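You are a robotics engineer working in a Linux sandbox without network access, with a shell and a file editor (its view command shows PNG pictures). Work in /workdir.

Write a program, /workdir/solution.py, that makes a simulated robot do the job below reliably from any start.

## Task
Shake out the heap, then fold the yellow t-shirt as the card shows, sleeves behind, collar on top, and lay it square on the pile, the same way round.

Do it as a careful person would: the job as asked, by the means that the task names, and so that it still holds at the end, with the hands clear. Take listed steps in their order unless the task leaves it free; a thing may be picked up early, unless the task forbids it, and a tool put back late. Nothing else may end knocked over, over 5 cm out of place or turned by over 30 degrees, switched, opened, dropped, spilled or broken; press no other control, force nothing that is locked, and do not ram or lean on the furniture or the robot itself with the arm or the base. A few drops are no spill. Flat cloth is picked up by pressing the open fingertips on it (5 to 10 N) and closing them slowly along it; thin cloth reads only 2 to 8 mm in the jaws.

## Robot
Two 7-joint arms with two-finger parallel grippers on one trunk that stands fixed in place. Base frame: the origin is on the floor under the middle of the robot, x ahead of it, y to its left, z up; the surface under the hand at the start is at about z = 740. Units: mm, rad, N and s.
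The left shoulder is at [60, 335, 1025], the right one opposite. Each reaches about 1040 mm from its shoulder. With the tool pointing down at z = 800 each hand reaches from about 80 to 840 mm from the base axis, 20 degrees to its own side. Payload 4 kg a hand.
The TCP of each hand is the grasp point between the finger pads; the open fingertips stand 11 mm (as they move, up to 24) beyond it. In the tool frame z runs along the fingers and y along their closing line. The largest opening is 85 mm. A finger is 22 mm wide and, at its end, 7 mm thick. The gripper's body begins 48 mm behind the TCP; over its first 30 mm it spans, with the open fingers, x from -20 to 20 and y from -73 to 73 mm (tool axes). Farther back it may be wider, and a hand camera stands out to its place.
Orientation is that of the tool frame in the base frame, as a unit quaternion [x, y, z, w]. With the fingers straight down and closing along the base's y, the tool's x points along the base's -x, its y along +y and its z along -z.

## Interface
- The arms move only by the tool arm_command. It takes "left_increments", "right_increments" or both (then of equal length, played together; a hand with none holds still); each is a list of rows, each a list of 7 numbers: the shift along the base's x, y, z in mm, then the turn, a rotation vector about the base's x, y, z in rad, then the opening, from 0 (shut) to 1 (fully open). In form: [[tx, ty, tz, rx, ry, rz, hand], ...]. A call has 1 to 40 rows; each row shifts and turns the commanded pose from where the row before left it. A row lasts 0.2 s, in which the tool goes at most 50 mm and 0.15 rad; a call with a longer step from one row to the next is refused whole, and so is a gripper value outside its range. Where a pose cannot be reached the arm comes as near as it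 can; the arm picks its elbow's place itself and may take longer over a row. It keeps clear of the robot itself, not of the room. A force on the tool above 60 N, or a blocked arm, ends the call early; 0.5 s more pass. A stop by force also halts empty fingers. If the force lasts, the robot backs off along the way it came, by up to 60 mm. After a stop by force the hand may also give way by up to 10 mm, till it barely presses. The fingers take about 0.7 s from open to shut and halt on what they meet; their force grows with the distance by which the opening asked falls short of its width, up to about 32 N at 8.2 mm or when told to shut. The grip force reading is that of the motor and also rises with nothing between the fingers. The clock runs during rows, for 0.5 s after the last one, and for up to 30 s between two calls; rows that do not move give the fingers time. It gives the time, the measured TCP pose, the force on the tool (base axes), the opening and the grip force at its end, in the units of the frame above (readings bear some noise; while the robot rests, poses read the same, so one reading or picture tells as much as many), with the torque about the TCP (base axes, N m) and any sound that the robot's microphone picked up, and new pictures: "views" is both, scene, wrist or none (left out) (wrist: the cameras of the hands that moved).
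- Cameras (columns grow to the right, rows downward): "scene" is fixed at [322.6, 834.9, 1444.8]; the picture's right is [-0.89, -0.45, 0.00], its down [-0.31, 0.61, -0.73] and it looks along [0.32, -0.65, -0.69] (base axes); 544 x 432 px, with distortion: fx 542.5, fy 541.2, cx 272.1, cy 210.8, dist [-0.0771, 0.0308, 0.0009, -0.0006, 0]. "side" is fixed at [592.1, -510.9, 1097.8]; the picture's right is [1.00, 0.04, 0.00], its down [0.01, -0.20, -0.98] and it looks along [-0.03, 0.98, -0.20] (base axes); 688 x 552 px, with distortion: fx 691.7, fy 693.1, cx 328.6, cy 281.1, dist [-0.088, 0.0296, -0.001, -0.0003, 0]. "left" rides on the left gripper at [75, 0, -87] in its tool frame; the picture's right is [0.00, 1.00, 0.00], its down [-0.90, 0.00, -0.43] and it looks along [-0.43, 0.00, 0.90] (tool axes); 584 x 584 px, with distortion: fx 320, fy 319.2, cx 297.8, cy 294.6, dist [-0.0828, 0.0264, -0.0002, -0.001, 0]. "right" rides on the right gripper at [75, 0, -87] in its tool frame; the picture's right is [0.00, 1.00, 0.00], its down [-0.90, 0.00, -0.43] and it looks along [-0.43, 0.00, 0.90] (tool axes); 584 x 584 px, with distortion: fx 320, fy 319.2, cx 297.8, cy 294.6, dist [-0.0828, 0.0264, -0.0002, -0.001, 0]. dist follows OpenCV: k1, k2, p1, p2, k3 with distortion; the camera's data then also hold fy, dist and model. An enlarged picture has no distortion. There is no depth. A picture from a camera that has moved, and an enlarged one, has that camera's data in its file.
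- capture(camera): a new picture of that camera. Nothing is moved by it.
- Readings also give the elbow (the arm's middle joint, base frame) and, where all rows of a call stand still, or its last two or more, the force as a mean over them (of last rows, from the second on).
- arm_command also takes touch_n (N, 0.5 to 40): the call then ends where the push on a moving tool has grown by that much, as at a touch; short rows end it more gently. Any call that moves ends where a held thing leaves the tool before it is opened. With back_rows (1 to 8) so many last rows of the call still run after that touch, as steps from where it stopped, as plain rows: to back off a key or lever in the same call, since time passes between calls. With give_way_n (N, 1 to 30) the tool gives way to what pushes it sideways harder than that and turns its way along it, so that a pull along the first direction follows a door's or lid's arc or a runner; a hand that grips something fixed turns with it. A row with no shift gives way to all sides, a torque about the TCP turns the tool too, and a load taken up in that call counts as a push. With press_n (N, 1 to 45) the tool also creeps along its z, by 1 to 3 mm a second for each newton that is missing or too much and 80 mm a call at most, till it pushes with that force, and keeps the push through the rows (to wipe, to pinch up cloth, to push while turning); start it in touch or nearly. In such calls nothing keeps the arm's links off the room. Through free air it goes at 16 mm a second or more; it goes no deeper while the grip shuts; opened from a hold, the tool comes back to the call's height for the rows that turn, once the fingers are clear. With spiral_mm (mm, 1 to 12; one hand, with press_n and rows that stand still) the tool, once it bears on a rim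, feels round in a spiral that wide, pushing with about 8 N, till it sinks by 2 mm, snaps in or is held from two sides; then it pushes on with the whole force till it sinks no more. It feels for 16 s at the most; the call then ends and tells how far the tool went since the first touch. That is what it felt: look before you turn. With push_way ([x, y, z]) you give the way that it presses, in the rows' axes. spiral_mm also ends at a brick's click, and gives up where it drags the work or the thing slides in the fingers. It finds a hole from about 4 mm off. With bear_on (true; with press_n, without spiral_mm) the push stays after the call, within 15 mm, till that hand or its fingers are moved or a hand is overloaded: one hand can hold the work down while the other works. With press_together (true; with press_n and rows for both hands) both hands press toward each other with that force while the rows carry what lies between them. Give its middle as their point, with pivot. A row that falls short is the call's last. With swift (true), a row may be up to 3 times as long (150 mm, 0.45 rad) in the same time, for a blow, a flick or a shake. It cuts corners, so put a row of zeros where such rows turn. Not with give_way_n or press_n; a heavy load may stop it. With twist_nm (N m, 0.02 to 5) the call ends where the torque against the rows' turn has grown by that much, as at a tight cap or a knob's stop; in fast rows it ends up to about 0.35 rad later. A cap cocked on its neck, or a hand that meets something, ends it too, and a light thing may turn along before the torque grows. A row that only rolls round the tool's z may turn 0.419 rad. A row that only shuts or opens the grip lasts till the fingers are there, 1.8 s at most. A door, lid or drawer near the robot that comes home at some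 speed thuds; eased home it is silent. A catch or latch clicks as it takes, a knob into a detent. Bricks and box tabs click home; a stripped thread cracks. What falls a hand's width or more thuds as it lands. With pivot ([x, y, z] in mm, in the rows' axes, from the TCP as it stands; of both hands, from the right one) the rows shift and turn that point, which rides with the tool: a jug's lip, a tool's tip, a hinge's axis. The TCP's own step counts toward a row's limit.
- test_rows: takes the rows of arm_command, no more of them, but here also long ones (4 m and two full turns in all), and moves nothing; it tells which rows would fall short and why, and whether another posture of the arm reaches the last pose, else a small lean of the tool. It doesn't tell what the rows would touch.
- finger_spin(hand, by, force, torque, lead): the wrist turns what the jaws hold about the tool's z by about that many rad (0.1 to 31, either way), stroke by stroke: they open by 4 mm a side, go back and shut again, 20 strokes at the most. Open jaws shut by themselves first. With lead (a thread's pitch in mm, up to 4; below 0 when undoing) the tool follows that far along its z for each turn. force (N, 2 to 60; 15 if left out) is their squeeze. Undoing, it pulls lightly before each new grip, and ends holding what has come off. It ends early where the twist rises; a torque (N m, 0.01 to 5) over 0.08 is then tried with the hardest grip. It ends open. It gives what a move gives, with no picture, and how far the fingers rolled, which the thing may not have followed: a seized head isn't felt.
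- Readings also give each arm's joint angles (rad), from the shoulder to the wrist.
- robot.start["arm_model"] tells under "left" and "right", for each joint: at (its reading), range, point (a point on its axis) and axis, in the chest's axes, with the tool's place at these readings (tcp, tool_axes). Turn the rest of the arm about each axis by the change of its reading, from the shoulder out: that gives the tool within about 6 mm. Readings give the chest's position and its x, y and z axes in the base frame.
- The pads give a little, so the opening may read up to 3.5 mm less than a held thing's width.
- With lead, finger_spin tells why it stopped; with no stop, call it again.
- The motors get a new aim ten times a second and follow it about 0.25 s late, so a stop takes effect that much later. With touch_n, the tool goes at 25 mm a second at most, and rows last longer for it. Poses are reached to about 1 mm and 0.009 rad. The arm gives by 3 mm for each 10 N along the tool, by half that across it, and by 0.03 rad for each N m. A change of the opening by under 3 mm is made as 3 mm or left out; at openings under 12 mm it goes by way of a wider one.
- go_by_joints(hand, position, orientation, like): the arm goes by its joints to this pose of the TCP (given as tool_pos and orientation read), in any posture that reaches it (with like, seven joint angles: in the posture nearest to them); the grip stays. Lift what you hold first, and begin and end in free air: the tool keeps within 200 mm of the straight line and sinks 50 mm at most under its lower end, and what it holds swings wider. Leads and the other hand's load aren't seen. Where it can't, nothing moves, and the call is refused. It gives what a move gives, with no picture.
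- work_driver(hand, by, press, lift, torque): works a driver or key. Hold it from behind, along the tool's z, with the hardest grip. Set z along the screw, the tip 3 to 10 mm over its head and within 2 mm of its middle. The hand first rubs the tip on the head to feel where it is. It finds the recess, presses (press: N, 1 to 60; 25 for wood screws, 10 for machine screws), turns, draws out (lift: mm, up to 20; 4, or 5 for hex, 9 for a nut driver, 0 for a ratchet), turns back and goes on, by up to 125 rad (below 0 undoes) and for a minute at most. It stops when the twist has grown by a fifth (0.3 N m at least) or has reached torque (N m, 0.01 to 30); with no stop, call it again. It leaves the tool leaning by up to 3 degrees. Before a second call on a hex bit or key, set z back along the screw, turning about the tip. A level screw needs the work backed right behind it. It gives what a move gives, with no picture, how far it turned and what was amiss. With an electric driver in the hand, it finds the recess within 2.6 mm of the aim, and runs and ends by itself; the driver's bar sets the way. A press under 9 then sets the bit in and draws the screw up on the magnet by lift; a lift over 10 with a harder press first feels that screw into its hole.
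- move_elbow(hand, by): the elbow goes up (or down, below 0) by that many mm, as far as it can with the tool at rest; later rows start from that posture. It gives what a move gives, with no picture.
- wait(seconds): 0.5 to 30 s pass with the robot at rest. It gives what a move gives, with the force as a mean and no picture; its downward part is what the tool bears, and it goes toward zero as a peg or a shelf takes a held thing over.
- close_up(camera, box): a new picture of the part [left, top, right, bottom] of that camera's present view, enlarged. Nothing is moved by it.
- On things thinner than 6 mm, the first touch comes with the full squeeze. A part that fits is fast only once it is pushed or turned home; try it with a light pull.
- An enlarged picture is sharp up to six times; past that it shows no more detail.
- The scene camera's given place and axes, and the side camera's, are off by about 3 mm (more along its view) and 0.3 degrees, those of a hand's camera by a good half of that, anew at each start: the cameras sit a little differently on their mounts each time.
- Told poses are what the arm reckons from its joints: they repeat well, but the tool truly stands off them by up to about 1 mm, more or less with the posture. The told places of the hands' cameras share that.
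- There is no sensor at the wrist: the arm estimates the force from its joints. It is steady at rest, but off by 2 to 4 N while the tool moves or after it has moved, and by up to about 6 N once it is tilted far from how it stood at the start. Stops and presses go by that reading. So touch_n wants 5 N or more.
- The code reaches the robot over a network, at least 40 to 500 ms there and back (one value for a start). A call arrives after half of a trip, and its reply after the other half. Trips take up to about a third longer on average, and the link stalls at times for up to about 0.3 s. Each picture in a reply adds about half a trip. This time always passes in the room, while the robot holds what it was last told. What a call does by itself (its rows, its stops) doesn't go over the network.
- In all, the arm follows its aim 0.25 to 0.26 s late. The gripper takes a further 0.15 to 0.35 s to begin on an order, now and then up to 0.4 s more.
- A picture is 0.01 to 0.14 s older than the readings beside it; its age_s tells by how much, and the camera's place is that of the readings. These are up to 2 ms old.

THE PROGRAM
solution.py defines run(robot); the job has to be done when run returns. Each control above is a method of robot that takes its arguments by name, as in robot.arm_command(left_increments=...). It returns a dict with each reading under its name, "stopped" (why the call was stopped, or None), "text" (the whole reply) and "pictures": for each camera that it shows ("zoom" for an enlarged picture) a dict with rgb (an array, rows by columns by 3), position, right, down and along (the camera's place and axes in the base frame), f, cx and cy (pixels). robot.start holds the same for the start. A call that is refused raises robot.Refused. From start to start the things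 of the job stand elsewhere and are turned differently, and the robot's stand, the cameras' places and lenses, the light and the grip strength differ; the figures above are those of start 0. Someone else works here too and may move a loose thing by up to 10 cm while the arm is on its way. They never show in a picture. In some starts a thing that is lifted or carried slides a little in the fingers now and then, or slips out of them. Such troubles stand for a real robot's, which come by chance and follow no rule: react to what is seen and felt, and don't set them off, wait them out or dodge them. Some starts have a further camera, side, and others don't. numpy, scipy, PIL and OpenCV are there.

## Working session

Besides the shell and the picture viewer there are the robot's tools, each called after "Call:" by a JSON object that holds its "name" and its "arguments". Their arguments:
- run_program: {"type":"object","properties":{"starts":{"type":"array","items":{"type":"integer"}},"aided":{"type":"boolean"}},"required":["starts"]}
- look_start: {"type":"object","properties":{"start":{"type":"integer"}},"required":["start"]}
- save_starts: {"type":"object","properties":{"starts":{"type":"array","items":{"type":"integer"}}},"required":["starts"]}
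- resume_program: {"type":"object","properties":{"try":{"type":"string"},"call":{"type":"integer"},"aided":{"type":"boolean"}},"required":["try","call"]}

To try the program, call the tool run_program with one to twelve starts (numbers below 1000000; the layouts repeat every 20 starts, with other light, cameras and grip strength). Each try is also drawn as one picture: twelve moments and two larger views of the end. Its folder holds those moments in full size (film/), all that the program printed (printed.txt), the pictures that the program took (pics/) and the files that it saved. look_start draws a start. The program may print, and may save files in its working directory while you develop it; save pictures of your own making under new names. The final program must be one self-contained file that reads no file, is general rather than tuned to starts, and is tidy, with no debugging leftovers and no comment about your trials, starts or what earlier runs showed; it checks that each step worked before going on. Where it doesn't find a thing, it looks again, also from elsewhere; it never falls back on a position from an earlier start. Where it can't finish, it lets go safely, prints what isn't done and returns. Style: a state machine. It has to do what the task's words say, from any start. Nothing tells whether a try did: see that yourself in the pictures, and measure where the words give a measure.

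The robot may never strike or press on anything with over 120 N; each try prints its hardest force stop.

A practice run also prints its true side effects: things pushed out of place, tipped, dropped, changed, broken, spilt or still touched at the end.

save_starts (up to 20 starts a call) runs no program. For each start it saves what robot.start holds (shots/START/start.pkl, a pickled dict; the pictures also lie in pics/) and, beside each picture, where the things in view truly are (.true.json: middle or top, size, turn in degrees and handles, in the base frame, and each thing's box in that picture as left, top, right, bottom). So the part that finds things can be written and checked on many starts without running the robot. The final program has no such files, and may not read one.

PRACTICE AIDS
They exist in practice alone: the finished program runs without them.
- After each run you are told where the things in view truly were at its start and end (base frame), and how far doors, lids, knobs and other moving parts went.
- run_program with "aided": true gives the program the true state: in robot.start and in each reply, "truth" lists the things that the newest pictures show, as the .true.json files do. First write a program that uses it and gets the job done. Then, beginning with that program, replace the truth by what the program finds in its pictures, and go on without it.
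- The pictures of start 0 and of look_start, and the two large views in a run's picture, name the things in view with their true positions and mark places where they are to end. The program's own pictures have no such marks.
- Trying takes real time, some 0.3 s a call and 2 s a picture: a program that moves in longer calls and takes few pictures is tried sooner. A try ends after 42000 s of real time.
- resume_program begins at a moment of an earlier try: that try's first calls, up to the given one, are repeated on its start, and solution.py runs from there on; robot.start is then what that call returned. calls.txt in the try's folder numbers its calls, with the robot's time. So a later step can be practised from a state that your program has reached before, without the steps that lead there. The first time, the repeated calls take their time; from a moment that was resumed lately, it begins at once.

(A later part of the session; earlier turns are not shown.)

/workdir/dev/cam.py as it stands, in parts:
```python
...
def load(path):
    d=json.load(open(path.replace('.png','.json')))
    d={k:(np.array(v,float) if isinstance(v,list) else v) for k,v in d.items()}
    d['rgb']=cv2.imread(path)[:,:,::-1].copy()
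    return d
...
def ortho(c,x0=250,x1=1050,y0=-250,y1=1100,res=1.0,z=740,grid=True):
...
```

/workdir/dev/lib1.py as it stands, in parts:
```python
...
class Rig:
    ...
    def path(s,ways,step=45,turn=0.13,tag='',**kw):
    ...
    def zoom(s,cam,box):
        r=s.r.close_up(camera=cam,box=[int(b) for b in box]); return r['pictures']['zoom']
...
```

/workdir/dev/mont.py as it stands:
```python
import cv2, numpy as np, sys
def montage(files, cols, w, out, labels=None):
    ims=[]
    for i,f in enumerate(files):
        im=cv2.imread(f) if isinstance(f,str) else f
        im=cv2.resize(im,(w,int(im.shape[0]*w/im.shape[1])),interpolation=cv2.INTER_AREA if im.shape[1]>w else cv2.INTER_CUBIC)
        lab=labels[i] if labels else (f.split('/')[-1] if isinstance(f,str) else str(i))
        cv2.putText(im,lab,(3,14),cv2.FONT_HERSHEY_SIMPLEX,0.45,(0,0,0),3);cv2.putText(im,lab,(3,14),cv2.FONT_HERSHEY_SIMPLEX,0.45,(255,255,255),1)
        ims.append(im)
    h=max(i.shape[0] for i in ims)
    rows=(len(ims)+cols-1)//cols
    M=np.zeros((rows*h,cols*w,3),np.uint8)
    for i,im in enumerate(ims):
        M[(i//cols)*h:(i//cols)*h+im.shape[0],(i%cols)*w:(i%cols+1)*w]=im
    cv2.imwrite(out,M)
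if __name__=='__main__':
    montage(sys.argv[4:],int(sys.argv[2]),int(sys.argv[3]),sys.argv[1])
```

Call:
{"name": "run_program", "arguments": {"starts": [0,1,2,5,12,6], "aided": true}}

```text
start 0: the program ran to its end; ended at 34 s after 30 calls; force stops 0; side effects: none; picture: runs/003_start0/film.png
truly, at the start (base frame, mm): small yellow t-shirt middle [569.0, 439.0, 772.0], its own corners (two of the hem, then the upper outer ends) [[490.0, 434.0, 741.0], [562.0, 443.0, 741.0], [618.0, 341.0, 741.0], [514.0, 516.0, 741.0]], the middle of its top edge [653.0, 417.0, 745.0], 20% lying open; small folded blue t-shirt middle [511.0, -29.0, 785.0], turned -92.0 degrees; small folded cream t-shirt middle [509.0, -40.0, 764.0], turned -95.0 degrees; shirt pile board middle [509.0, -34.0, 747.0], turned -93.0 degrees
truly, at the end (base frame, mm): small yellow t-shirt middle [428.0, 324.0, 743.0], its own corners (two of the hem, then the upper outer ends) [[510.0, 554.0, 742.0], [643.0, 258.0, 742.0], [359.0, 149.0, 741.0], [321.0, 446.0, 665.0]], the middle of its top edge [469.0, 319.0, 746.0], 55% lying open; small folded blue t-shirt middle [511.0, -29.0, 785.0], turned -92.0 degrees; small folded cream t-shirt middle [509.0, -40.0, 764.0], turned -95.0 degrees; shirt pile board middle [509.0, -34.0, 747.0], turned -93.0 degrees
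t=9.5 real=46  l:[514.7, 515.5, 890.8] F[-0.7, -0.3, -1.4] w50.4 g0.1 r:[617.9, 340.6, 892.6] F[2.7, 0.6, -0.1] w50.4 g0.1
[near] t=11.6 real=85  l:[513.3, 516.3, 766.7] F[0.3, -0.4, 0.7] w50.4 g0.2 r:[617.1, 340.4, 767.7] F[2.6, -0.1, 1.9] w50.4 g0.1
[press] t=13.0 real=142  l:[514.0, 516.4, 764.7] F[-0.9, 0.2, 7.3] w50.7 g1.2 r:[617.7, 341.3, 764.8] F[1.6, -0.7, 6.6] w50.4 g0.7
[close] t=16.2 real=293  l:[514.1, 515.9, 767.9] F[-2.9, -1.8, 7.2] w6.5 g17.8 r:[616.9, 343.1, 767.7] F[0.6, 1.5, 7.6] w3.2 g31.3
[lift] t=20.1 real=492  l:[518.8, 559.9, 1226.6] F[-0.1, -3.3, -1.0] w6.1 g16.2 r:[520.3, 157.2, 1222.1] F[2.0, 1.4, 1.8] w3.2 g31.2
     truth {'centre': [525.0, 379.0, 1127.0], 'corners': [[546.0, 163.0, 1198.0], [528.0, 583.0, 1214.0], [520.0, 583.0, 1211.0], [512.0, 147.0, 1208.0]], 'top_z': 1231.0, 'own_corners': [[526.0, 519.0, 939.0], [517.0, 222.0, 944.0], [525.0, 161.0, 1195.0], [524.0, 561.0, 1213.0]], 'lies_open': 0.13, 'neck': [531.0, 376.0, 1104.0]}
[stretch] t=22.1 real=590  l:[521.5, 584.6, 1229.9] F[2.1, -10.3, -1.3] w6.1 g16.2 r:[517.5, 135.3, 1229.6] F[2.4, 9.2, -0.4] w3.2 g32.1
     truth {'centre': [524.0, 380.0, 1143.0], 'corners': [[532.0, 607.0, 1217.0], [524.0, 608.0, 1214.0], [509.0, 126.0, 1216.0], [519.0, 123.0, 1210.0]], 'top_z': 1234.0, 'own_corners': [[519.0, 512.0, 954.0], [505.0, 230.0, 964.0], [522.0, 139.0, 1203.0], [526.0, 585.0, 1216.0]], 'lies_open': 0.14, 'neck': [536.0, 367.0, 1132.0]}
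[lay] t=27.6 real=871  l:[374.8, 638.7, 773.3] F[3.3, -12.1, 3.9] w4.8 g31.5 r:[376.8, 181.6, 776.9] F[1.8, 9.0, 1.8] w3.2 g32.0
     truth {'centre': [434.0, 423.0, 749.0], 'corners': [[607.0, 562.0, 750.0], [373.0, 659.0, 755.0], [359.0, 166.0, 754.0], [599.0, 263.0, 745.0]], 'top_z': 774.0, 'own_corners': [[603.0, 553.0, 745.0], [599.0, 263.0, 745.0], [365.0, 171.0, 750.0], [375.0, 636.0, 759.0]], 'lies_open': 0.56, 'neck': [446.0, 404.0, 746.0]}
[release] t=30.2 real=940  l:[374.1, 645.5, 891.8] F[0.9, -0.5, -3.3] w85.1 g0.0 r:[377.4, 174.0, 892.7] F[1.7, -1.2, -0.2] w85.1 g0.0
[look] t=33.1 real=965  l:[480.0, 399.4, 1219.3] F[-1.7, -1.7, -0.5] w85.1 g0.0 r:[400.8, -80.5, 1099.4] F[0.7, -1.4, 0.2] w85.1 g0.0
     truth {'centre': [428.0, 324.0, 743.0], 'corners': [[643.0, 258.0, 742.0], [510.0, 554.0, 742.0], [319.0, 453.0, 657.0], [352.0, 139.0, 750.0]], 'top_z': 789.0, 'own_corners': [[510.0, 554.0, 742.0], [643.0, 258.0, 742.0], [359.0, 149.0, 741.0], [321.0, 446.0, 665.0]], 'lies_open': 0.55, 'neck': [469.0, 319.0, 746.0]}

start 1: the program ran to its end; ended at 46 s after 31 calls; force stops 0; side effects: none; picture: runs/003_start1/film.png
truly, at the start (base frame, mm): small yellow t-shirt middle [563.0, 421.0, 772.0], its own corners (two of the hem, then the upper outer ends) [[642.0, 425.0, 741.0], [570.0, 416.0, 741.0], [514.0, 519.0, 741.0], [618.0, 344.0, 741.0]], the middle of its top edge [479.0, 443.0, 745.0], 20% lying open; small folded blue t-shirt middle [505.0, -7.0, 785.0], turned -79.0 degrees; small folded cream t-shirt middle [507.0, -9.0, 764.0], turned -82.0 degrees; shirt pile board middle [505.0, -12.0, 747.0], turned -80.0 degrees
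truly, at the end (base frame, mm): small yellow t-shirt middle [581.0, 624.0, 755.0], its own corners (two of the hem, then the upper outer ends) [[582.0, 574.0, 741.0], [645.0, 714.0, 742.0], [345.0, 617.0, 749.0], [643.0, 620.0, 741.0]], the middle of its top edge [573.0, 522.0, 742.0], 37% lying open; small folded blue t-shirt middle [505.0, -7.0, 785.0], turned -79.0 degrees; small folded cream t-shirt middle [507.0, -9.0, 764.0], turned -82.0 degrees; shirt pile board middle [505.0, -12.0, 747.0], turned -80.0 degrees
66.3] F[1.2, -2.3, 5.7] w50.3 g0.4
[close] t=22.9 real=575  l:[514.9, 518.9, 766.2] F[-0.7, -4.4, 6.3] w6.8 g3.5 r:[617.6, 346.4, 769.2] F[-1.4, -1.6, 7.3] w8.0 g4.4
[lift] t=27.0 real=758  l:[518.9, 559.5, 1226.4] F[-1.4, -2.8, 0.4] w4.4 g27.7 r:[520.1, 158.5, 1223.8] F[-0.4, 0.8, -1.5] w8.0 g4.5
     truth {'centre': [529.0, 330.0, 1124.0], 'corners': [[570.0, 160.0, 1200.0], [527.0, 574.0, 1205.0], [522.0, 573.0, 1218.0], [486.0, 149.0, 1172.0]], 'top_z': 1220.0, 'own_corners': [[556.0, 191.0, 941.0], [537.0, 488.0, 948.0], [524.0, 562.0, 1212.0], [521.0, 158.0, 1200.0]], 'lies_open': 0.17, 'neck': [522.0, 331.0, 1104.0]}
[stretch] t=29.8 real=868 STOP stopped in row 4 (right hand): the held thing left the tool; the commanded pose is now the measured one l:[519.8, 591.0, 1227.9] F[-1.7, -1.2, 0.1] w4.4 g27.7 r:[520.5, 128.4, 1229.8] F[1.1, -2.1, 1.2] w3.2 g1.6
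     > stopped in row 4 (right hand): the held thing left the tool; the commanded pose is now the measured one
[shake] t=32.4 real=937  l:[518.9, 591.1, 1228.8] F[-1.6, -1.6, 0.5] w4.4 g28.3 r:[519.8, 127.8, 1230.3] F[0.1, -0.2, 2.4] w0.0 g22.7
     truth {'centre': [523.0, 573.0, 959.0], 'corners': [[588.0, 587.0, 855.0], [514.0, 649.0, 903.0], [460.0, 559.0, 751.0], [502.0, 477.0, 1048.0]], 'top_z': 1222.0, 'own_corners': [[478.0, 558.0, 742.0], [526.0, 650.0, 904.0], [524.0, 593.0, 1214.0], [548.0, 585.0, 758.0]], 'lies_open': 0.1, 'neck': [498.0, 497.0, 995.0]}
[lay] t=38.5 real=1081  l:[375.1, 639.3, 772.6] F[1.0, -2.2, 2.4] w4.4 g27.6 r:[374.6, 180.1, 770.7] F[-0.3, -1.7, -0.9] w0.0 g22.7
     truth {'centre': [580.0, 624.0, 756.0], 'corners': [[715.0, 580.0, 749.0], [694.0, 706.0, 757.0], [367.0, 650.0, 741.0], [411.0, 567.0, 753.0]], 'top_z': 795.0, 'own_corners': [[582.0, 575.0, 741.0], [644.0, 714.0, 742.0], [376.0, 639.0, 756.0], [643.0, 620.0, 741.0]], 'lies_open': 0.35, 'neck': [573.0, 523.0, 742.0]}
[release] t=41.4 real=1135  l:[375.5, 640.2, 891.4] F[-1.7, -1.4, 1.5] w85.2 g0.1 r:[375.8, 180.5, 891.2] F[0.1, -1.2, 0.6] w85.2 g0.0
[look] t=45.0 real=1144  l:[480.5, 401.1, 1220.1] F[-1.5, -2.2, 1.1] w85.2 g0.0 r:[399.1, -80.2, 1099.6] F[-0.2, -1.7, 0.1] w85.2 g0.0
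     truth {'centre': [581.0, 624.0, 755.0], 'corners': [[696.0, 553.0, 743.0], [695.0, 706.0, 757.0], [328.0, 619.0, 754.0], [368.0, 579.0, 751.0]], 'top_z': 795.0, 'own_corners': [[582.0, 574.0, 741.0], [645.0, 714.0, 742.0], [345.0, 617.0, 749.0], [643.0, 620.0, 741.0]], 'lies_open': 0.37, 'neck': [573.0, 522.0, 742.0]}

start 2: the program ran to its end; ended at 46 s after 30 calls; force stops 0; side effects: none; picture: runs/003_start2/film.png
truly, at the start (base frame, mm): small yellow t-shirt middle [569.0, 439.0, 772.0], its own corners (two of the hem, then the upper outer ends) [[490.0, 434.0, 741.0], [562.0, 443.0, 741.0], [618.0, 341.0, 741.0], [514.0, 516.0, 741.0]], the middle of its top edge [653.0, 417.0, 745.0], 20% lying open; small folded blue t-shirt middle [613.0, -4.0, 785.0], turned -80.0 degrees; small folded cream t-shirt middle [615.0, -6.0, 764.0], turned -83.0 degrees; shirt pile board middle [613.0, -9.0, 747.0], turned -82.0 degrees
truly, at the end (base frame, mm): small yellow t-shirt middle [477.0, 199.0, 745.0], its own corners (two of the hem, then the upper outer ends) [[303.0, 259.0, 665.0], [409.0, 208.0, 741.0], [719.0, 187.0, 755.0], [321.0, 188.0, 674.0]], the middle of its top edge [507.0, 105.0, 746.0], 40% lying open; small folded blue t-shirt middle [613.0, -4.0, 785.0], turned -80.0 degrees; small folded cream t-shirt middle [615.0, -6.0, 764.0], turned -83.0 degrees; shirt pile board middle [613.0, -9.0, 747.0], turned -82.0 degrees
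.5] F[-2.2, -1.9, 2.8] w50.4 g0.3
[close] t=21.1 real=553  l:[514.4, 515.4, 767.6] F[-2.0, 1.2, 9.5] w7.2 g6.5 r:[616.9, 342.8, 767.1] F[-2.6, 0.5, 1.1] w3.6 g27.2
[lift] t=25.1 real=754  l:[519.6, 560.9, 1225.1] F[-1.2, 0.0, -0.4] w6.4 g4.3 r:[520.4, 158.2, 1225.3] F[-2.6, 1.0, -1.4] w3.2 g26.7
     truth {'centre': [526.0, 378.0, 1119.0], 'corners': [[544.0, 168.0, 1199.0], [523.0, 584.0, 1206.0], [517.0, 584.0, 1211.0], [513.0, 152.0, 1199.0]], 'top_z': 1224.0, 'own_corners': [[523.0, 522.0, 931.0], [520.0, 225.0, 930.0], [527.0, 163.0, 1212.0], [524.0, 563.0, 1211.0]], 'lies_open': 0.13, 'neck': [533.0, 370.0, 1097.0]}
[stretch] t=27.7 real=863 STOP stopped in row 3 (left hand): the held thing left the tool; the commanded pose is now the measured one l:[520.4, 590.0, 1229.2] F[0.4, -0.8, 0.7] w0.0 g27.8 r:[520.3, 129.3, 1230.2] F[-1.0, -1.9, -1.5] w3.2 g26.5
     > stopped in row 3 (left hand): the held thing left the tool; the commanded pose is now the measured one
[shake] t=30.3 real=938  l:[519.9, 589.7, 1229.4] F[-0.4, -0.4, -0.5] w0.0 g27.8 r:[520.2, 129.0, 1230.5] F[-3.9, -1.6, -2.7] w3.2 g27.3
     truth {'centre': [540.0, 156.0, 974.0], 'corners': [[599.0, 117.0, 898.0], [580.0, 215.0, 922.0], [468.0, 167.0, 870.0], [471.0, 132.0, 844.0]], 'top_z': 1228.0, 'own_corners': [[500.0, 182.0, 756.0], [590.0, 208.0, 923.0], [527.0, 134.0, 1216.0], [563.0, 170.0, 772.0]], 'lies_open': 0.08, 'neck': [540.0, 114.0, 986.0]}
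[lay] t=37.8 real=1119  l:[700.4, 640.9, 771.3] F[0.5, -0.6, 1.1] w0.0 g28.1 r:[699.5, 180.8, 771.2] F[-2.1, -2.4, -0.7] w3.2 g26.7
     truth {'centre': [478.0, 198.0, 745.0], 'corners': [[721.0, 210.0, 747.0], [300.0, 263.0, 679.0], [345.0, 121.0, 759.0], [719.0, 185.0, 742.0]], 'top_z': 770.0, 'own_corners': [[299.0, 259.0, 668.0], [409.0, 208.0, 741.0], [705.0, 185.0, 755.0], [320.0, 188.0, 675.0]], 'lies_open': 0.39, 'neck': [508.0, 106.0, 747.0]}
[release] t=41.4 real=1161  l:[701.3, 640.3, 891.6] F[1.1, 0.6, 0.4] w84.8 g0.1 r:[700.5, 180.4, 890.2] F[-0.4, -1.3, -1.1] w85.2 g0.1
[look] t=45.0 real=1170  l:[480.1, 400.7, 1219.5] F[-0.2, 0.9, 1.3] w84.8 g0.0 r:[399.9, -79.3, 1101.0] F[-0.6, -0.1, -0.1] w85.2 g0.0
     truth {'centre': [477.0, 199.0, 745.0], 'corners': [[717.0, 223.0, 743.0], [303.0, 263.0, 676.0], [344.0, 121.0, 758.0], [723.0, 175.0, 754.0]], 'top_z': 770.0, 'own_corners': [[303.0, 259.0, 665.0], [409.0, 208.0, 741.0], [719.0, 187.0, 755.0], [321.0, 188.0, 674.0]], 'lies_open': 0.4, 'neck': [507.0, 105.0, 746.0]}

start 5: the program ran to its end; ended at 39 s after 29 calls; force stops 0; side effects: none; picture: runs/003_start5/film.png
truly, at the start (base frame, mm): small yellow t-shirt middle [563.0, 421.0, 772.0], its own corners (two of the hem, then the upper outer ends) [[642.0, 425.0, 741.0], [570.0, 416.0, 741.0], [514.0, 519.0, 741.0], [618.0, 344.0, 741.0]], the middle of its top edge [479.0, 443.0, 745.0], 20% lying open; small folded blue t-shirt middle [559.0, -3.0, 785.0], turned -87.0 degrees; small folded cream t-shirt middle [559.0, -10.0, 764.0], turned -90.0 degrees; shirt pile board middle [558.0, -8.0, 747.0], turned -89.0 degrees
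truly, at the end (base frame, mm): small yellow t-shirt middle [520.0, 200.0, 749.0], its own corners (two of the hem, then the upper outer ends) [[449.0, 195.0, 742.0], [325.0, 219.0, 694.0], [337.0, 262.0, 753.0], [715.0, 180.0, 745.0]], the middle of its top edge [523.0, 132.0, 747.0], 41% lying open; small folded blue t-shirt middle [559.0, -3.0, 785.0], turned -87.0 degrees; small folded cream t-shirt middle [559.0, -10.0, 764.0], turned -90.0 degrees; shirt pile board middle [558.0, -8.0, 747.0], turned -89.0 degrees
7.3, 343.8, 886.8] F[3.2, 0.2, 0.6] w70.5 g0.1
[near] t=11.9 real=107  l:[514.0, 518.8, 757.3] F[0.4, 0.4, 5.5] w70.5 g1.2 r:[617.9, 346.5, 764.0] F[0.9, -1.8, 4.2] w70.5 g1.2
[close] t=19.5 real=485  l:[514.1, 519.3, 765.7] F[0.5, -0.1, 5.8] w4.3 g11.2 r:[617.8, 347.1, 770.1] F[1.4, -1.3, 4.4] w5.9 g33.5
[lift] t=23.3 real=676  l:[520.1, 557.6, 1227.6] F[0.5, -5.0, 1.2] w4.3 g10.7 r:[518.9, 159.1, 1226.0] F[2.1, 2.6, -0.3] w5.9 g33.0
     truth {'centre': [530.0, 322.0, 1131.0], 'corners': [[527.0, 570.0, 1209.0], [525.0, 570.0, 1217.0], [477.0, 141.0, 1180.0], [570.0, 159.0, 1192.0]], 'top_z': 1228.0, 'own_corners': [[552.0, 188.0, 948.0], [536.0, 486.0, 955.0], [528.0, 553.0, 1204.0], [523.0, 162.0, 1202.0]], 'lies_open': 0.17, 'neck': [516.0, 314.0, 1118.0]}
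[stretch] t=25.7 real=789 STOP stopped in row 4 (left hand): the held thing left the tool; the commanded pose is now the measured one l:[520.2, 592.1, 1229.8] F[-0.4, -0.7, 1.7] w0.0 g12.9 r:[521.3, 128.1, 1228.9] F[1.6, -0.1, 0.1] w5.7 g33.0
     > stopped in row 4 (left hand): the held thing left the tool; the commanded pose is now the measured one
     truth {'centre': [531.0, 154.0, 1021.0], 'corners': [[625.0, 213.0, 944.0], [457.0, 270.0, 856.0], [457.0, 104.0, 1171.0], [564.0, 78.0, 838.0]], 'top_z': 1222.0, 'own_corners': [[609.0, 147.0, 951.0], [574.0, 124.0, 794.0], [446.0, 258.0, 853.0], [526.0, 131.0, 1205.0]], 'lies_open': 0.16, 'neck': [498.0, 101.0, 1030.0]}
[lay] t=32.0 real=1002  l:[700.2, 640.5, 771.4] F[1.2, -0.2, 1.5] w0.0 g35.3 r:[700.5, 181.0, 772.1] F[0.3, 0.2, 0.5] w5.7 g33.2
     truth {'centre': [520.0, 199.0, 749.0], 'corners': [[693.0, 144.0, 749.0], [727.0, 218.0, 744.0], [331.0, 257.0, 744.0], [383.0, 110.0, 742.0]], 'top_z': 774.0, 'own_corners': [[449.0, 195.0, 742.0], [333.0, 219.0, 693.0], [337.0, 262.0, 753.0], [703.0, 181.0, 747.0]], 'lies_open': 0.4, 'neck': [524.0, 132.0, 747.0]}
[release] t=34.8 real=1053  l:[699.9, 640.3, 892.0] F[-1.2, -0.1, 1.0] w85.3 g0.0 r:[699.9, 179.7, 892.1] F[1.5, -1.2, 0.8] w85.3 g0.1
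[look] t=38.3 real=1064  l:[480.6, 400.9, 1218.2] F[0.3, 0.0, 1.0] w85.3 g0.1 r:[400.2, -78.3, 1099.8] F[1.6, -2.7, 0.4] w85.3 g0.0
     truth {'centre': [520.0, 200.0, 749.0], 'corners': [[740.0, 215.0, 745.0], [430.0, 320.0, 755.0], [334.0, 169.0, 738.0], [667.0, 120.0, 756.0]], 'top_z': 777.0, 'own_corners': [[449.0, 195.0, 742.0], [325.0, 219.0, 694.0], [337.0, 262.0, 753.0], [715.0, 180.0, 745.0]], 'lies_open': 0.41, 'neck': [523.0, 132.0, 747.0]}

start 12: the program ran to its end; ended at 42 s after 31 calls; force stops 0; side effects: none; picture: runs/003_start12/film.png
truly, at the start (base frame, mm): small yellow t-shirt middle [569.0, 439.0, 772.0], its own corners (two of the hem, then the upper outer ends) [[490.0, 434.0, 741.0], [562.0, 443.0, 741.0], [618.0, 341.0, 741.0], [514.0, 516.0, 741.0]], the middle of its top edge [653.0, 417.0, 745.0], 20% lying open; small folded blue t-shirt middle [507.0, -3.0, 785.0], turned -85.0 degrees; small folded cream t-shirt middle [509.0, -8.0, 764.0], turned -88.0 degrees; shirt pile board middle [506.0, -8.0, 747.0], turned -86.0 degrees
truly, at the end (base frame, mm): small yellow t-shirt middle [425.0, 342.0, 742.0], its own corners (two of the hem, then the upper outer ends) [[529.0, 573.0, 742.0], [640.0, 277.0, 742.0], [351.0, 164.0, 752.0], [326.0, 466.0, 670.0]], the middle of its top edge [459.0, 321.0, 746.0], 59% lying open; small folded blue t-shirt middle [507.0, -3.0, 785.0], turned -85.0 degrees; small folded cream t-shirt middle [509.0, -8.0, 764.0], turned -88.0 degrees; shirt pile board middle [506.0, -8.0, 747.0], turned -86.0 degrees
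real=94  l:[513.5, 516.1, 761.4] F[-0.5, 0.0, 0.8] w70.3 g0.4 r:[616.8, 341.1, 764.2] F[-1.1, 1.5, 1.5] w70.3 g0.4
[press] t=14.0 real=158  l:[514.1, 516.1, 759.3] F[-0.7, -0.1, 6.1] w71.1 g2.1 r:[616.9, 342.3, 762.3] F[-0.1, 0.8, 4.7] w70.8 g2.4
[close] t=18.7 real=397  l:[514.7, 516.0, 767.6] F[-2.4, -0.3, 6.5] w6.4 g16.1 r:[616.7, 345.0, 769.3] F[-2.3, 1.5, 6.9] w3.6 g28.9
[lift] t=22.9 real=627  l:[518.9, 560.6, 1225.9] F[-0.6, -1.9, -2.0] w6.4 g15.6 r:[520.2, 155.5, 1221.3] F[-0.4, 1.3, -0.8] w3.1 g29.1
     truth {'centre': [524.0, 380.0, 1119.0], 'corners': [[537.0, 161.0, 1200.0], [527.0, 578.0, 1207.0], [518.0, 580.0, 1213.0], [513.0, 149.0, 1208.0]], 'top_z': 1228.0, 'own_corners': [[510.0, 538.0, 936.0], [512.0, 242.0, 922.0], [525.0, 160.0, 1197.0], [527.0, 559.0, 1209.0]], 'lies_open': 0.13, 'neck': [532.0, 368.0, 1103.0]}
[stretch] t=25.5 real=744  l:[521.6, 585.9, 1230.4] F[-0.3, -6.5, 0.1] w6.4 g15.5 r:[518.2, 134.2, 1230.6] F[-0.5, 6.3, -0.6] w3.1 g28.8
[shake] t=27.9 real=842  l:[522.1, 585.9, 1230.1] F[-0.9, -5.3, 0.4] w6.4 g15.3 r:[518.6, 133.4, 1229.9] F[0.1, 7.0, -1.3] w3.1 g29.0
     truth {'centre': [538.0, 381.0, 1142.0], 'corners': [[536.0, 139.0, 1208.0], [529.0, 603.0, 1211.0], [521.0, 606.0, 1216.0], [512.0, 127.0, 1216.0]], 'top_z': 1237.0, 'own_corners': [[574.0, 527.0, 957.0], [555.0, 242.0, 956.0], [524.0, 138.0, 1205.0], [529.0, 584.0, 1212.0]], 'lies_open': 0.2, 'neck': [544.0, 363.0, 1135.0]}
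[lay] t=34.2 real=1044  l:[374.2, 638.7, 771.9] F[0.1, -8.7, 1.8] w5.9 g15.5 r:[376.3, 182.7, 775.5] F[1.0, 8.5, 0.6] w3.1 g29.1
     truth {'centre': [436.0, 426.0, 749.0], 'corners': [[612.0, 282.0, 753.0], [616.0, 583.0, 742.0], [368.0, 657.0, 758.0], [361.0, 170.0, 761.0]], 'top_z': 775.0, 'own_corners': [[616.0, 583.0, 742.0], [611.0, 283.0, 744.0], [370.0, 178.0, 750.0], [375.0, 635.0, 753.0]], 'lies_open': 0.59, 'neck': [442.0, 405.0, 746.0]}
[release] t=36.7 real=1108  l:[373.5, 644.2, 893.2] F[-0.2, 0.3, 0.2] w85.1 g0.0 r:[376.4, 177.0, 892.8] F[0.4, -0.1, -0.4] w84.8 g0.1
[look] t=40.4 real=1141  l:[480.2, 400.8, 1218.1] F[0.5, 0.7, 0.3] w85.1 g0.1 r:[400.0, -78.9, 1099.0] F[-0.4, -0.1, -1.6] w84.8 g0.0
     truth {'centre': [425.0, 342.0, 742.0], 'corners': [[642.0, 277.0, 752.0], [529.0, 573.0, 742.0], [313.0, 481.0, 651.0], [359.0, 152.0, 747.0]], 'top_z': 782.0, 'own_corners': [[529.0, 573.0, 742.0], [640.0, 277.0, 742.0], [351.0, 164.0, 752.0], [326.0, 466.0, 670.0]], 'lies_open': 0.59, 'neck': [459.0, 321.0, 746.0]}

start 6: the program ran to its end; ended at 41 s after 30 calls; force stops 0; side effects: none; picture: runs/003_start6/film.png
truly, at the start (base frame, mm): small yellow t-shirt middle [563.0, 421.0, 772.0], its own corners (two of the hem, then the upper outer ends) [[642.0, 425.0, 741.0], [570.0, 416.0, 741.0], [514.0, 519.0, 741.0], [618.0, 344.0, 741.0]], the middle of its top edge [479.0, 443.0, 745.0], 20% lying open; small folded blue t-shirt middle [596.0, -9.0, 785.0], turned -73.0 degrees; small folded cream t-shirt middle [598.0, -12.0, 764.0], turned -76.0 degrees; shirt pile board middle [596.0, -14.0, 747.0], turned -74.0 degrees
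truly, at the end (base frame, mm): small yellow t-shirt middle [579.0, 616.0, 757.0], its own corners (two of the hem, then the upper outer ends) [[565.0, 593.0, 742.0], [664.0, 653.0, 803.0], [372.0, 641.0, 756.0], [585.0, 557.0, 741.0]], the middle of its top edge [588.0, 605.0, 763.0], 30% lying open; small folded blue t-shirt middle [596.0, -9.0, 785.0], turned -73.0 degrees; small folded cream t-shirt middle [598.0, -12.0, 764.0], turned -76.0 degrees; shirt pile board middle [596.0, -14.0, 747.0], turned -74.0 degrees
.4] F[-2.3, -0.7, 7.4] w40.7 g1.5
[close] t=19.0 real=432  l:[515.1, 518.1, 766.7] F[-0.9, -2.3, 5.9] w4.6 g22.0 r:[617.8, 347.5, 770.4] F[-0.8, 2.4, 7.2] w6.5 g8.8
[lift] t=23.0 real=636  l:[519.4, 559.5, 1226.0] F[-1.4, -2.1, -2.5] w4.6 g22.1 r:[520.5, 157.8, 1221.5] F[-1.1, 2.7, -0.2] w6.1 g8.9
     truth {'centre': [530.0, 330.0, 1124.0], 'corners': [[562.0, 153.0, 1198.0], [527.0, 579.0, 1207.0], [527.0, 579.0, 1207.0], [493.0, 145.0, 1175.0]], 'top_z': 1220.0, 'own_corners': [[532.0, 187.0, 946.0], [535.0, 485.0, 945.0], [525.0, 561.0, 1209.0], [520.0, 156.0, 1194.0]], 'lies_open': 0.17, 'neck': [525.0, 335.0, 1103.0]}
[stretch] t=25.7 real=748 STOP stopped in row 4 (right hand): the held thing left the tool; the commanded pose is now the measured one l:[519.2, 591.3, 1230.0] F[0.8, -1.5, -2.0] w4.6 g21.5 r:[519.5, 128.4, 1230.6] F[-0.7, 0.0, -0.5] w0.0 g17.2
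     > stopped in row 4 (right hand): the held thing left the tool; the commanded pose is now the measured one
[shake] t=28.3 real=820  l:[519.2, 591.5, 1229.8] F[-0.9, -1.4, -0.4] w4.6 g21.3 r:[519.2, 128.3, 1230.1] F[-0.3, 1.4, -0.1] w0.0 g17.7
     truth {'centre': [566.0, 574.0, 962.0], 'corners': [[644.0, 540.0, 802.0], [643.0, 619.0, 824.0], [528.0, 621.0, 835.0], [517.0, 486.0, 1044.0]], 'top_z': 1220.0, 'own_corners': [[603.0, 614.0, 742.0], [642.0, 607.0, 920.0], [525.0, 593.0, 1212.0], [587.0, 575.0, 758.0]], 'lies_open': 0.1, 'neck': [520.0, 503.0, 992.0]}
[lay] t=34.3 real=986  l:[375.0, 639.5, 772.5] F[-0.3, -0.3, 0.9] w4.2 g22.0 r:[375.0, 180.0, 772.2] F[-0.4, 0.0, 2.0] w0.0 g17.8
     truth {'centre': [578.0, 616.0, 757.0], 'corners': [[706.0, 664.0, 762.0], [376.0, 656.0, 749.0], [375.0, 606.0, 749.0], [690.0, 550.0, 750.0]], 'top_z': 804.0, 'own_corners': [[565.0, 593.0, 742.0], [663.0, 652.0, 804.0], [375.0, 639.0, 753.0], [585.0, 558.0, 741.0]], 'lies_open': 0.3, 'neck': [587.0, 604.0, 763.0]}
[release] t=37.1 real=1035  l:[374.7, 640.0, 892.3] F[-0.3, -2.5, -2.0] w84.7 g0.2 r:[375.4, 179.6, 893.1] F[-0.3, 1.4, 2.0] w84.7 g0.1
[look] t=40.0 real=1045  l:[481.0, 399.1, 1219.4] F[-0.6, 0.2, -1.4] w84.7 g0.0 r:[399.8, -80.5, 1098.9] F[-0.9, 1.2, 0.7] w84.7 g0.1
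     truth {'centre': [579.0, 616.0, 757.0], 'corners': [[707.0, 664.0, 761.0], [358.0, 644.0, 755.0], [380.0, 603.0, 760.0], [690.0, 550.0, 750.0]], 'top_z': 803.0, 'own_corners': [[565.0, 593.0, 742.0], [664.0, 653.0, 803.0], [372.0, 641.0, 756.0], [585.0, 557.0, 741.0]], 'lies_open': 0.3, 'neck': [588.0, 605.0, 763.0]}
```

```bash
cd /workdir; ls runs
```

```text
002_start0
003_start0
003_start1
003_start12
003_start2
003_start5
003_start6
```

```bash
cd /workdir; ls runs/003_start0/pics | grep png | tr '\n' ' '; for s in 0 1 2 5 12 6; do echo; head -1 runs/003_start$s/printed.txt; grep -E '^\[(above|near|press|close)' runs/003_start$s/printed.txt; grep '  >' runs/003_start$s/printed.txt | head -3; done; python3 dev/mont.py out/a.png 5 384 $(ls runs/003_start0/pics/*.png | tail -n +5)
```

```text
000_left.png 000_right.png 000_scene.png 000_side.png 003_left.png 004_right.png 005_zoom.png 007_left.png 008_right.png 013_left.png 014_right.png 017_scene.png 018_side.png 019_left.png 020_right.png 022_scene.png 023_side.png 024_left.png 025_right.png 028_scene.png 032_left.png 033_zoom.png 034_scene.png 035_side.png 
0 {'m': 'press1', 'w': 50, 'lay': 'near', 'shake': 0}
[above] t=9.5 real=46  l:[514.7, 515.5, 890.8] F[-0.7, -0.3, -1.4] w50.4 g0.1 r:[617.9, 340.6, 892.6] F[2.7, 0.6, -0.1] w50.4 g0.1
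[near] t=11.6 real=85  l:[513.3, 516.3, 766.7] F[0.3, -0.4, 0.7] w50.4 g0.2 r:[617.1, 340.4, 767.7] F[2.6, -0.1, 1.9] w50.4 g0.1
[press] t=13.0 real=142  l:[514.0, 516.4, 764.7] F[-0.9, 0.2, 7.3] w50.7 g1.2 r:[617.7, 341.3, 764.8] F[1.6, -0.7, 6.6] w50.4 g0.7
[close] t=16.2 real=293  l:[514.1, 515.9, 767.9] F[-2.9, -1.8, 7.2] w6.5 g17.8 r:[616.9, 343.1, 767.7] F[0.6, 1.5, 7.6] w3.2 g31.3

1 {'m': 'press6', 'w': 50, 'lay': 'near', 'shake': 1}
[above] t=10.2 real=50  l:[513.8, 519.1, 890.7] F[-1.1, -2.7, 1.1] w50.3 g0.0 r:[617.4, 344.2, 893.3] F[-0.4, -0.6, -1.6] w50.3 g0.0
[near] t=12.5 real=93  l:[513.9, 519.1, 766.5] F[-0.3, -2.5, 1.0] w50.3 g0.0 r:[617.8, 343.5, 767.4] F[1.8, -1.3, 0.1] w50.3 g0.8
[press] t=14.0 real=153  l:[514.7, 519.3, 762.6] F[-1.4, -2.6, 7.0] w50.8 g1.6 r:[618.8, 344.2, 766.3] F[1.2, -2.3, 5.7] w50.3 g0.4
[close] t=22.9 real=575  l:[514.9, 518.9, 766.2] F[-0.7, -4.4, 6.3] w6.8 g3.5 r:[617.6, 346.4, 769.2] F[-1.4, -1.6, 7.3] w8.0 g4.4
     > stopped in row 4 (right hand): the held thing left the tool; the commanded pose is now the measured one

2 {'m': 'pos', 'w': 50, 'lay': 'far', 'shake': 1}
[above] t=9.8 real=48  l:[513.2, 516.2, 891.7] F[0.4, -0.2, 0.1] w50.4 g0.0 r:[619.5, 340.7, 894.9] F[-0.9, -0.7, 1.2] w50.4 g0.0
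[near] t=12.5 real=101  l:[515.0, 516.1, 764.1] F[0.1, -0.2, 12.5] w50.8 g2.1 r:[617.9, 342.2, 764.5] F[-2.2, -1.9, 2.8] w50.4 g0.3
[close] t=21.1 real=553  l:[514.4, 515.4, 767.6] F[-2.0, 1.2, 9.5] w7.2 g6.5 r:[616.9, 342.8, 767.1] F[-2.6, 0.5, 1.1] w3.6 g27.2
     > stopped in row 3 (left hand): the held thing left the tool; the commanded pose is now the measured one

5 {'m': 'pos', 'w': 70, 'lay': 'far', 'shake': 0}
[above] t=9.5 real=46  l:[513.9, 519.0, 885.8] F[-0.1, 0.2, 1.0] w70.5 g0.1 r:[617.3, 343.8, 886.8] F[3.2, 0.2, 0.6] w70.5 g0.1
[near] t=11.9 real=107  l:[514.0, 518.8, 757.3] F[0.4, 0.4, 5.5] w70.5 g1.2 r:[617.9, 346.5, 764.0] F[0.9, -1.8, 4.2] w70.5 g1.2
[close] t=19.5 real=485  l:[514.1, 519.3, 765.7] F[0.5, -0.1, 5.8] w4.3 g11.2 r:[617.8, 347.1, 770.1] F[1.4, -1.3, 4.4] w5.9 g33.5
     > stopped in row 4 (left hand): the held thing left the tool; the commanded pose is now the measured one

12 {'m': 'press6', 'w': 70, 'lay': 'near', 'shake': 2}
[above] t=10.0 real=48  l:[514.4, 516.1, 886.2] F[-0.2, -2.2, 0.1] w70.3 g0.0 r:[618.2, 341.3, 889.9] F[0.1, 0.9, 0.9] w70.3 g0.0
[near] t=12.5 real=94  l:[513.5, 516.1, 761.4] F[-0.5, 0.0, 0.8] w70.3 g0.4 r:[616.8, 341.1, 764.2] F[-1.1, 1.5, 1.5] w70.3 g0.4
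[press] t=14.0 real=158  l:[514.1, 516.1, 759.3] F[-0.7, -0.1, 6.1] w71.1 g2.1 r:[616.9, 342.3, 762.3] F[-0.1, 0.8, 4.7] w70.8 g2.4
[close] t=18.7 real=397  l:[514.7, 516.0, 767.6] F[-2.4, -0.3, 6.5] w6.4 g16.1 r:[616.7, 345.0, 769.3] F[-2.3, 1.5, 6.9] w3.6 g28.9

6 {'m': 'pos1', 'w': 40, 'lay': 'near', 'shake': 2}
[above] t=9.8 real=47  l:[513.9, 519.6, 893.3] F[-1.1, -1.6, -1.9] w39.9 g0.0 r:[618.1, 343.3, 894.9] F[-0.5, 0.5, 0.6] w40.3 g0.0
[near] t=12.5 real=107  l:[514.7, 518.3, 764.7] F[0.2, -2.8, 3.5] w40.7 g1.6 r:[618.4, 345.8, 768.4] F[-2.3, -0.7, 7.4] w40.7 g1.5
[close] t=19.0 real=432  l:[515.1, 518.1, 766.7] F[-0.9, -2.3, 5.9] w4.6 g22.0 r:[617.8, 347.5, 770.4] F[-0.8, 2.4, 7.2] w6.5 g8.8
     > stopped in row 4 (right hand): the held thing left the tool; the commanded pose is now the measured one
```

View /workdir/out/a.png

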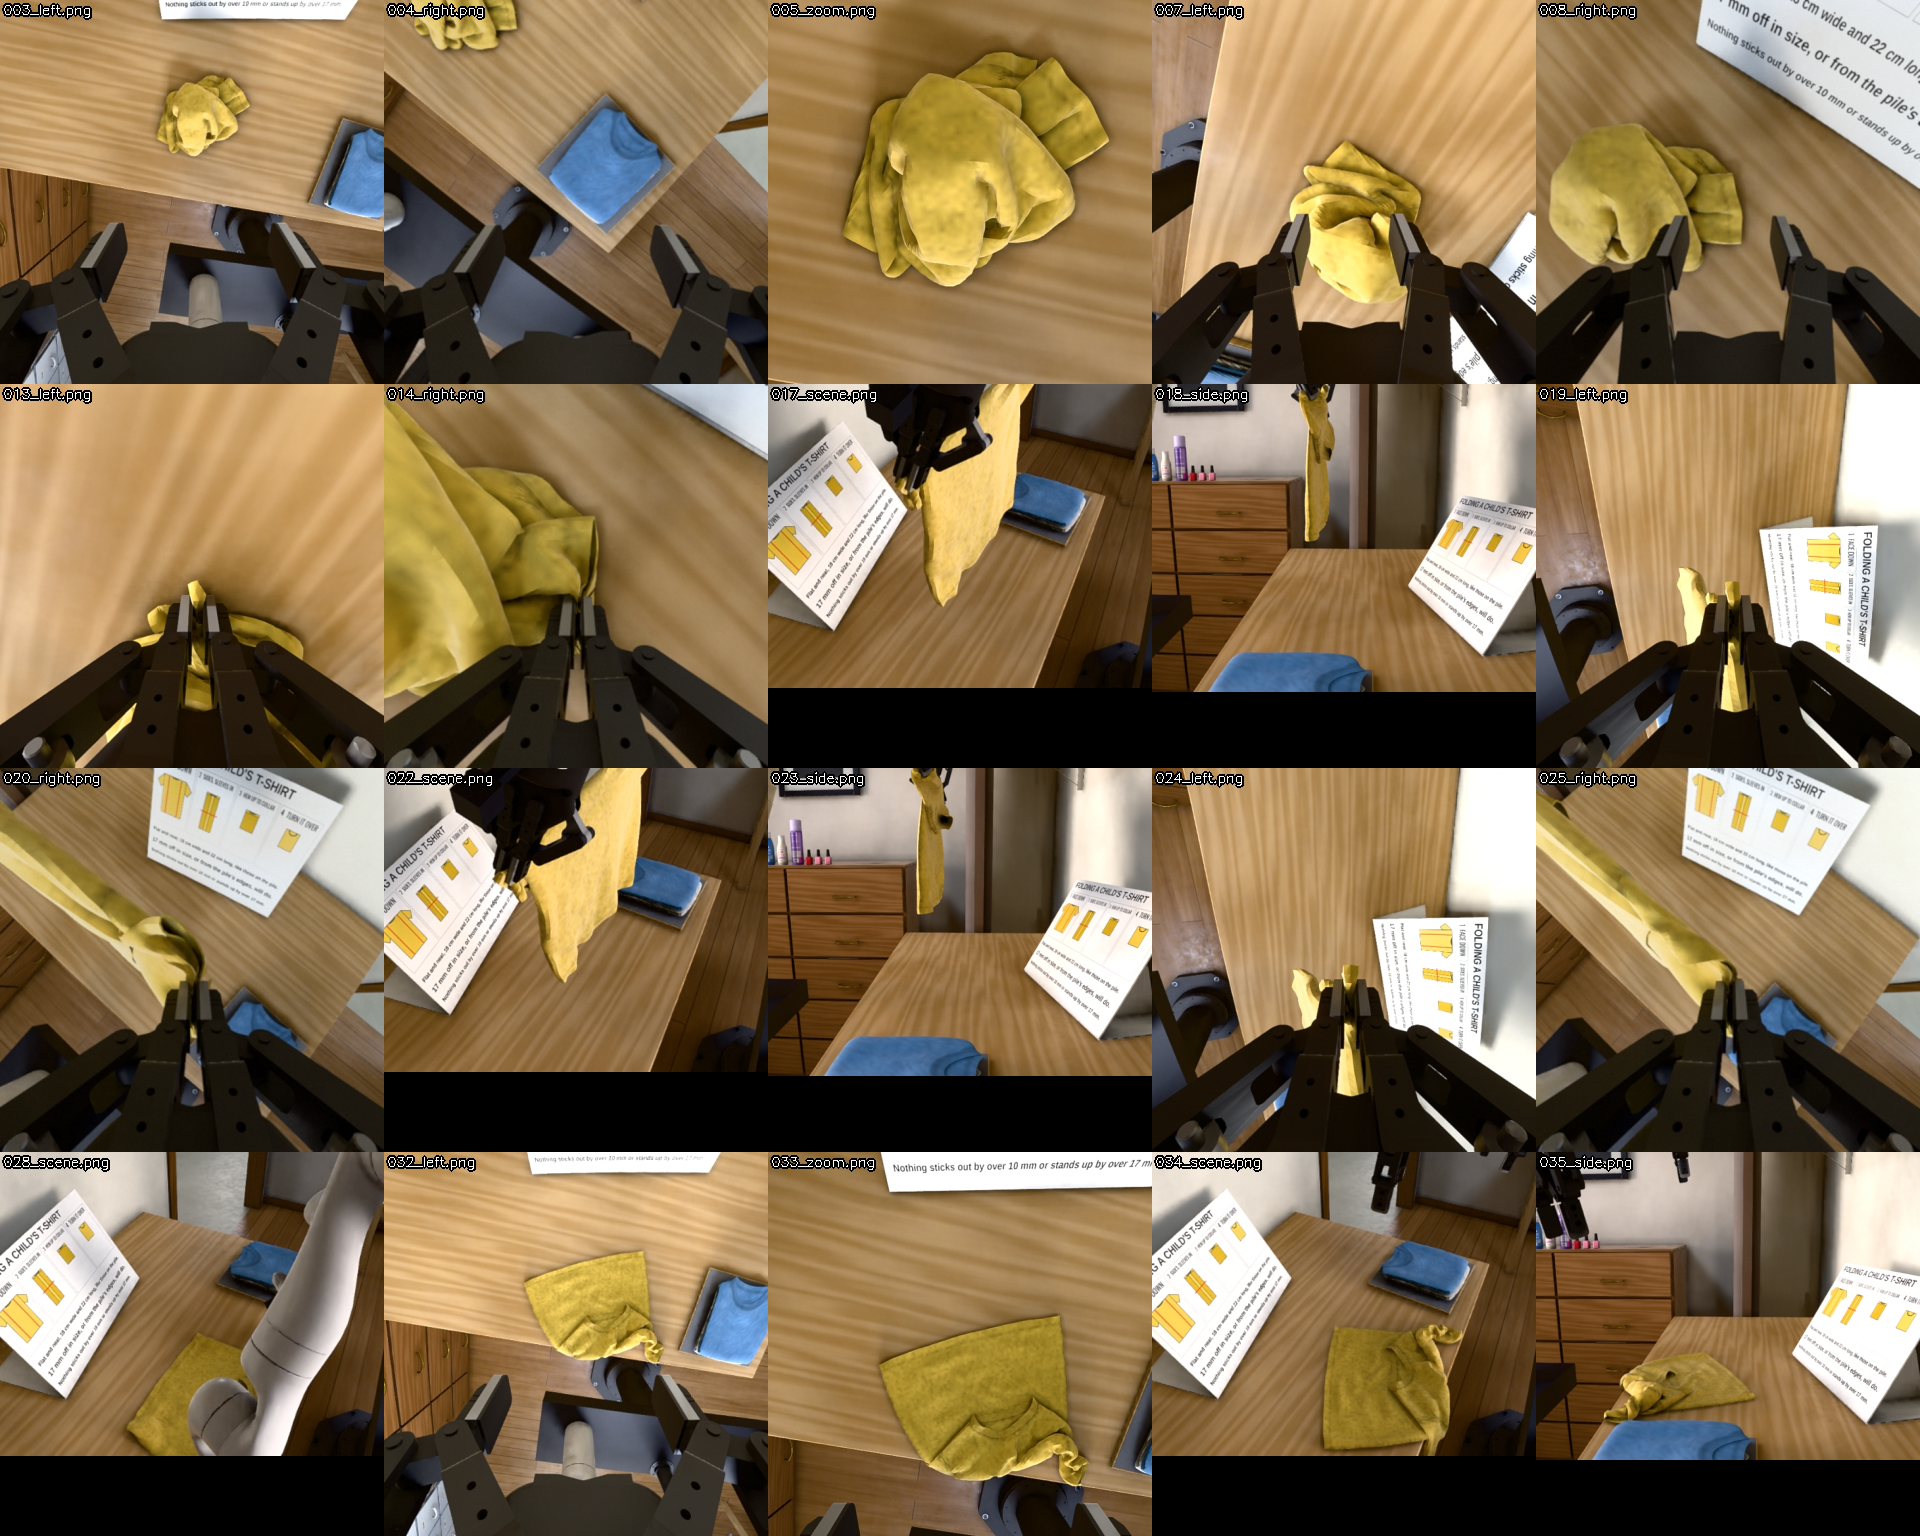

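```bash
cd /workdir; python3 - <<'E'
import sys,glob; sys.path.insert(0,'dev')
from cam import *; from mont import montage
ims=[]
for s in (0,12,1,2,5,6):
    f=sorted(glob.glob(f'runs/003_start{s}/pics/*zoom.png'))[-1]
    ims.append(ortho(load(f),x0=280,x1=780,y0=100,y1=740,res=1))
montage(ims,3,640,'out/a.png',['0','12','1','2','5','6'])
E
```

```text
(no output)
```

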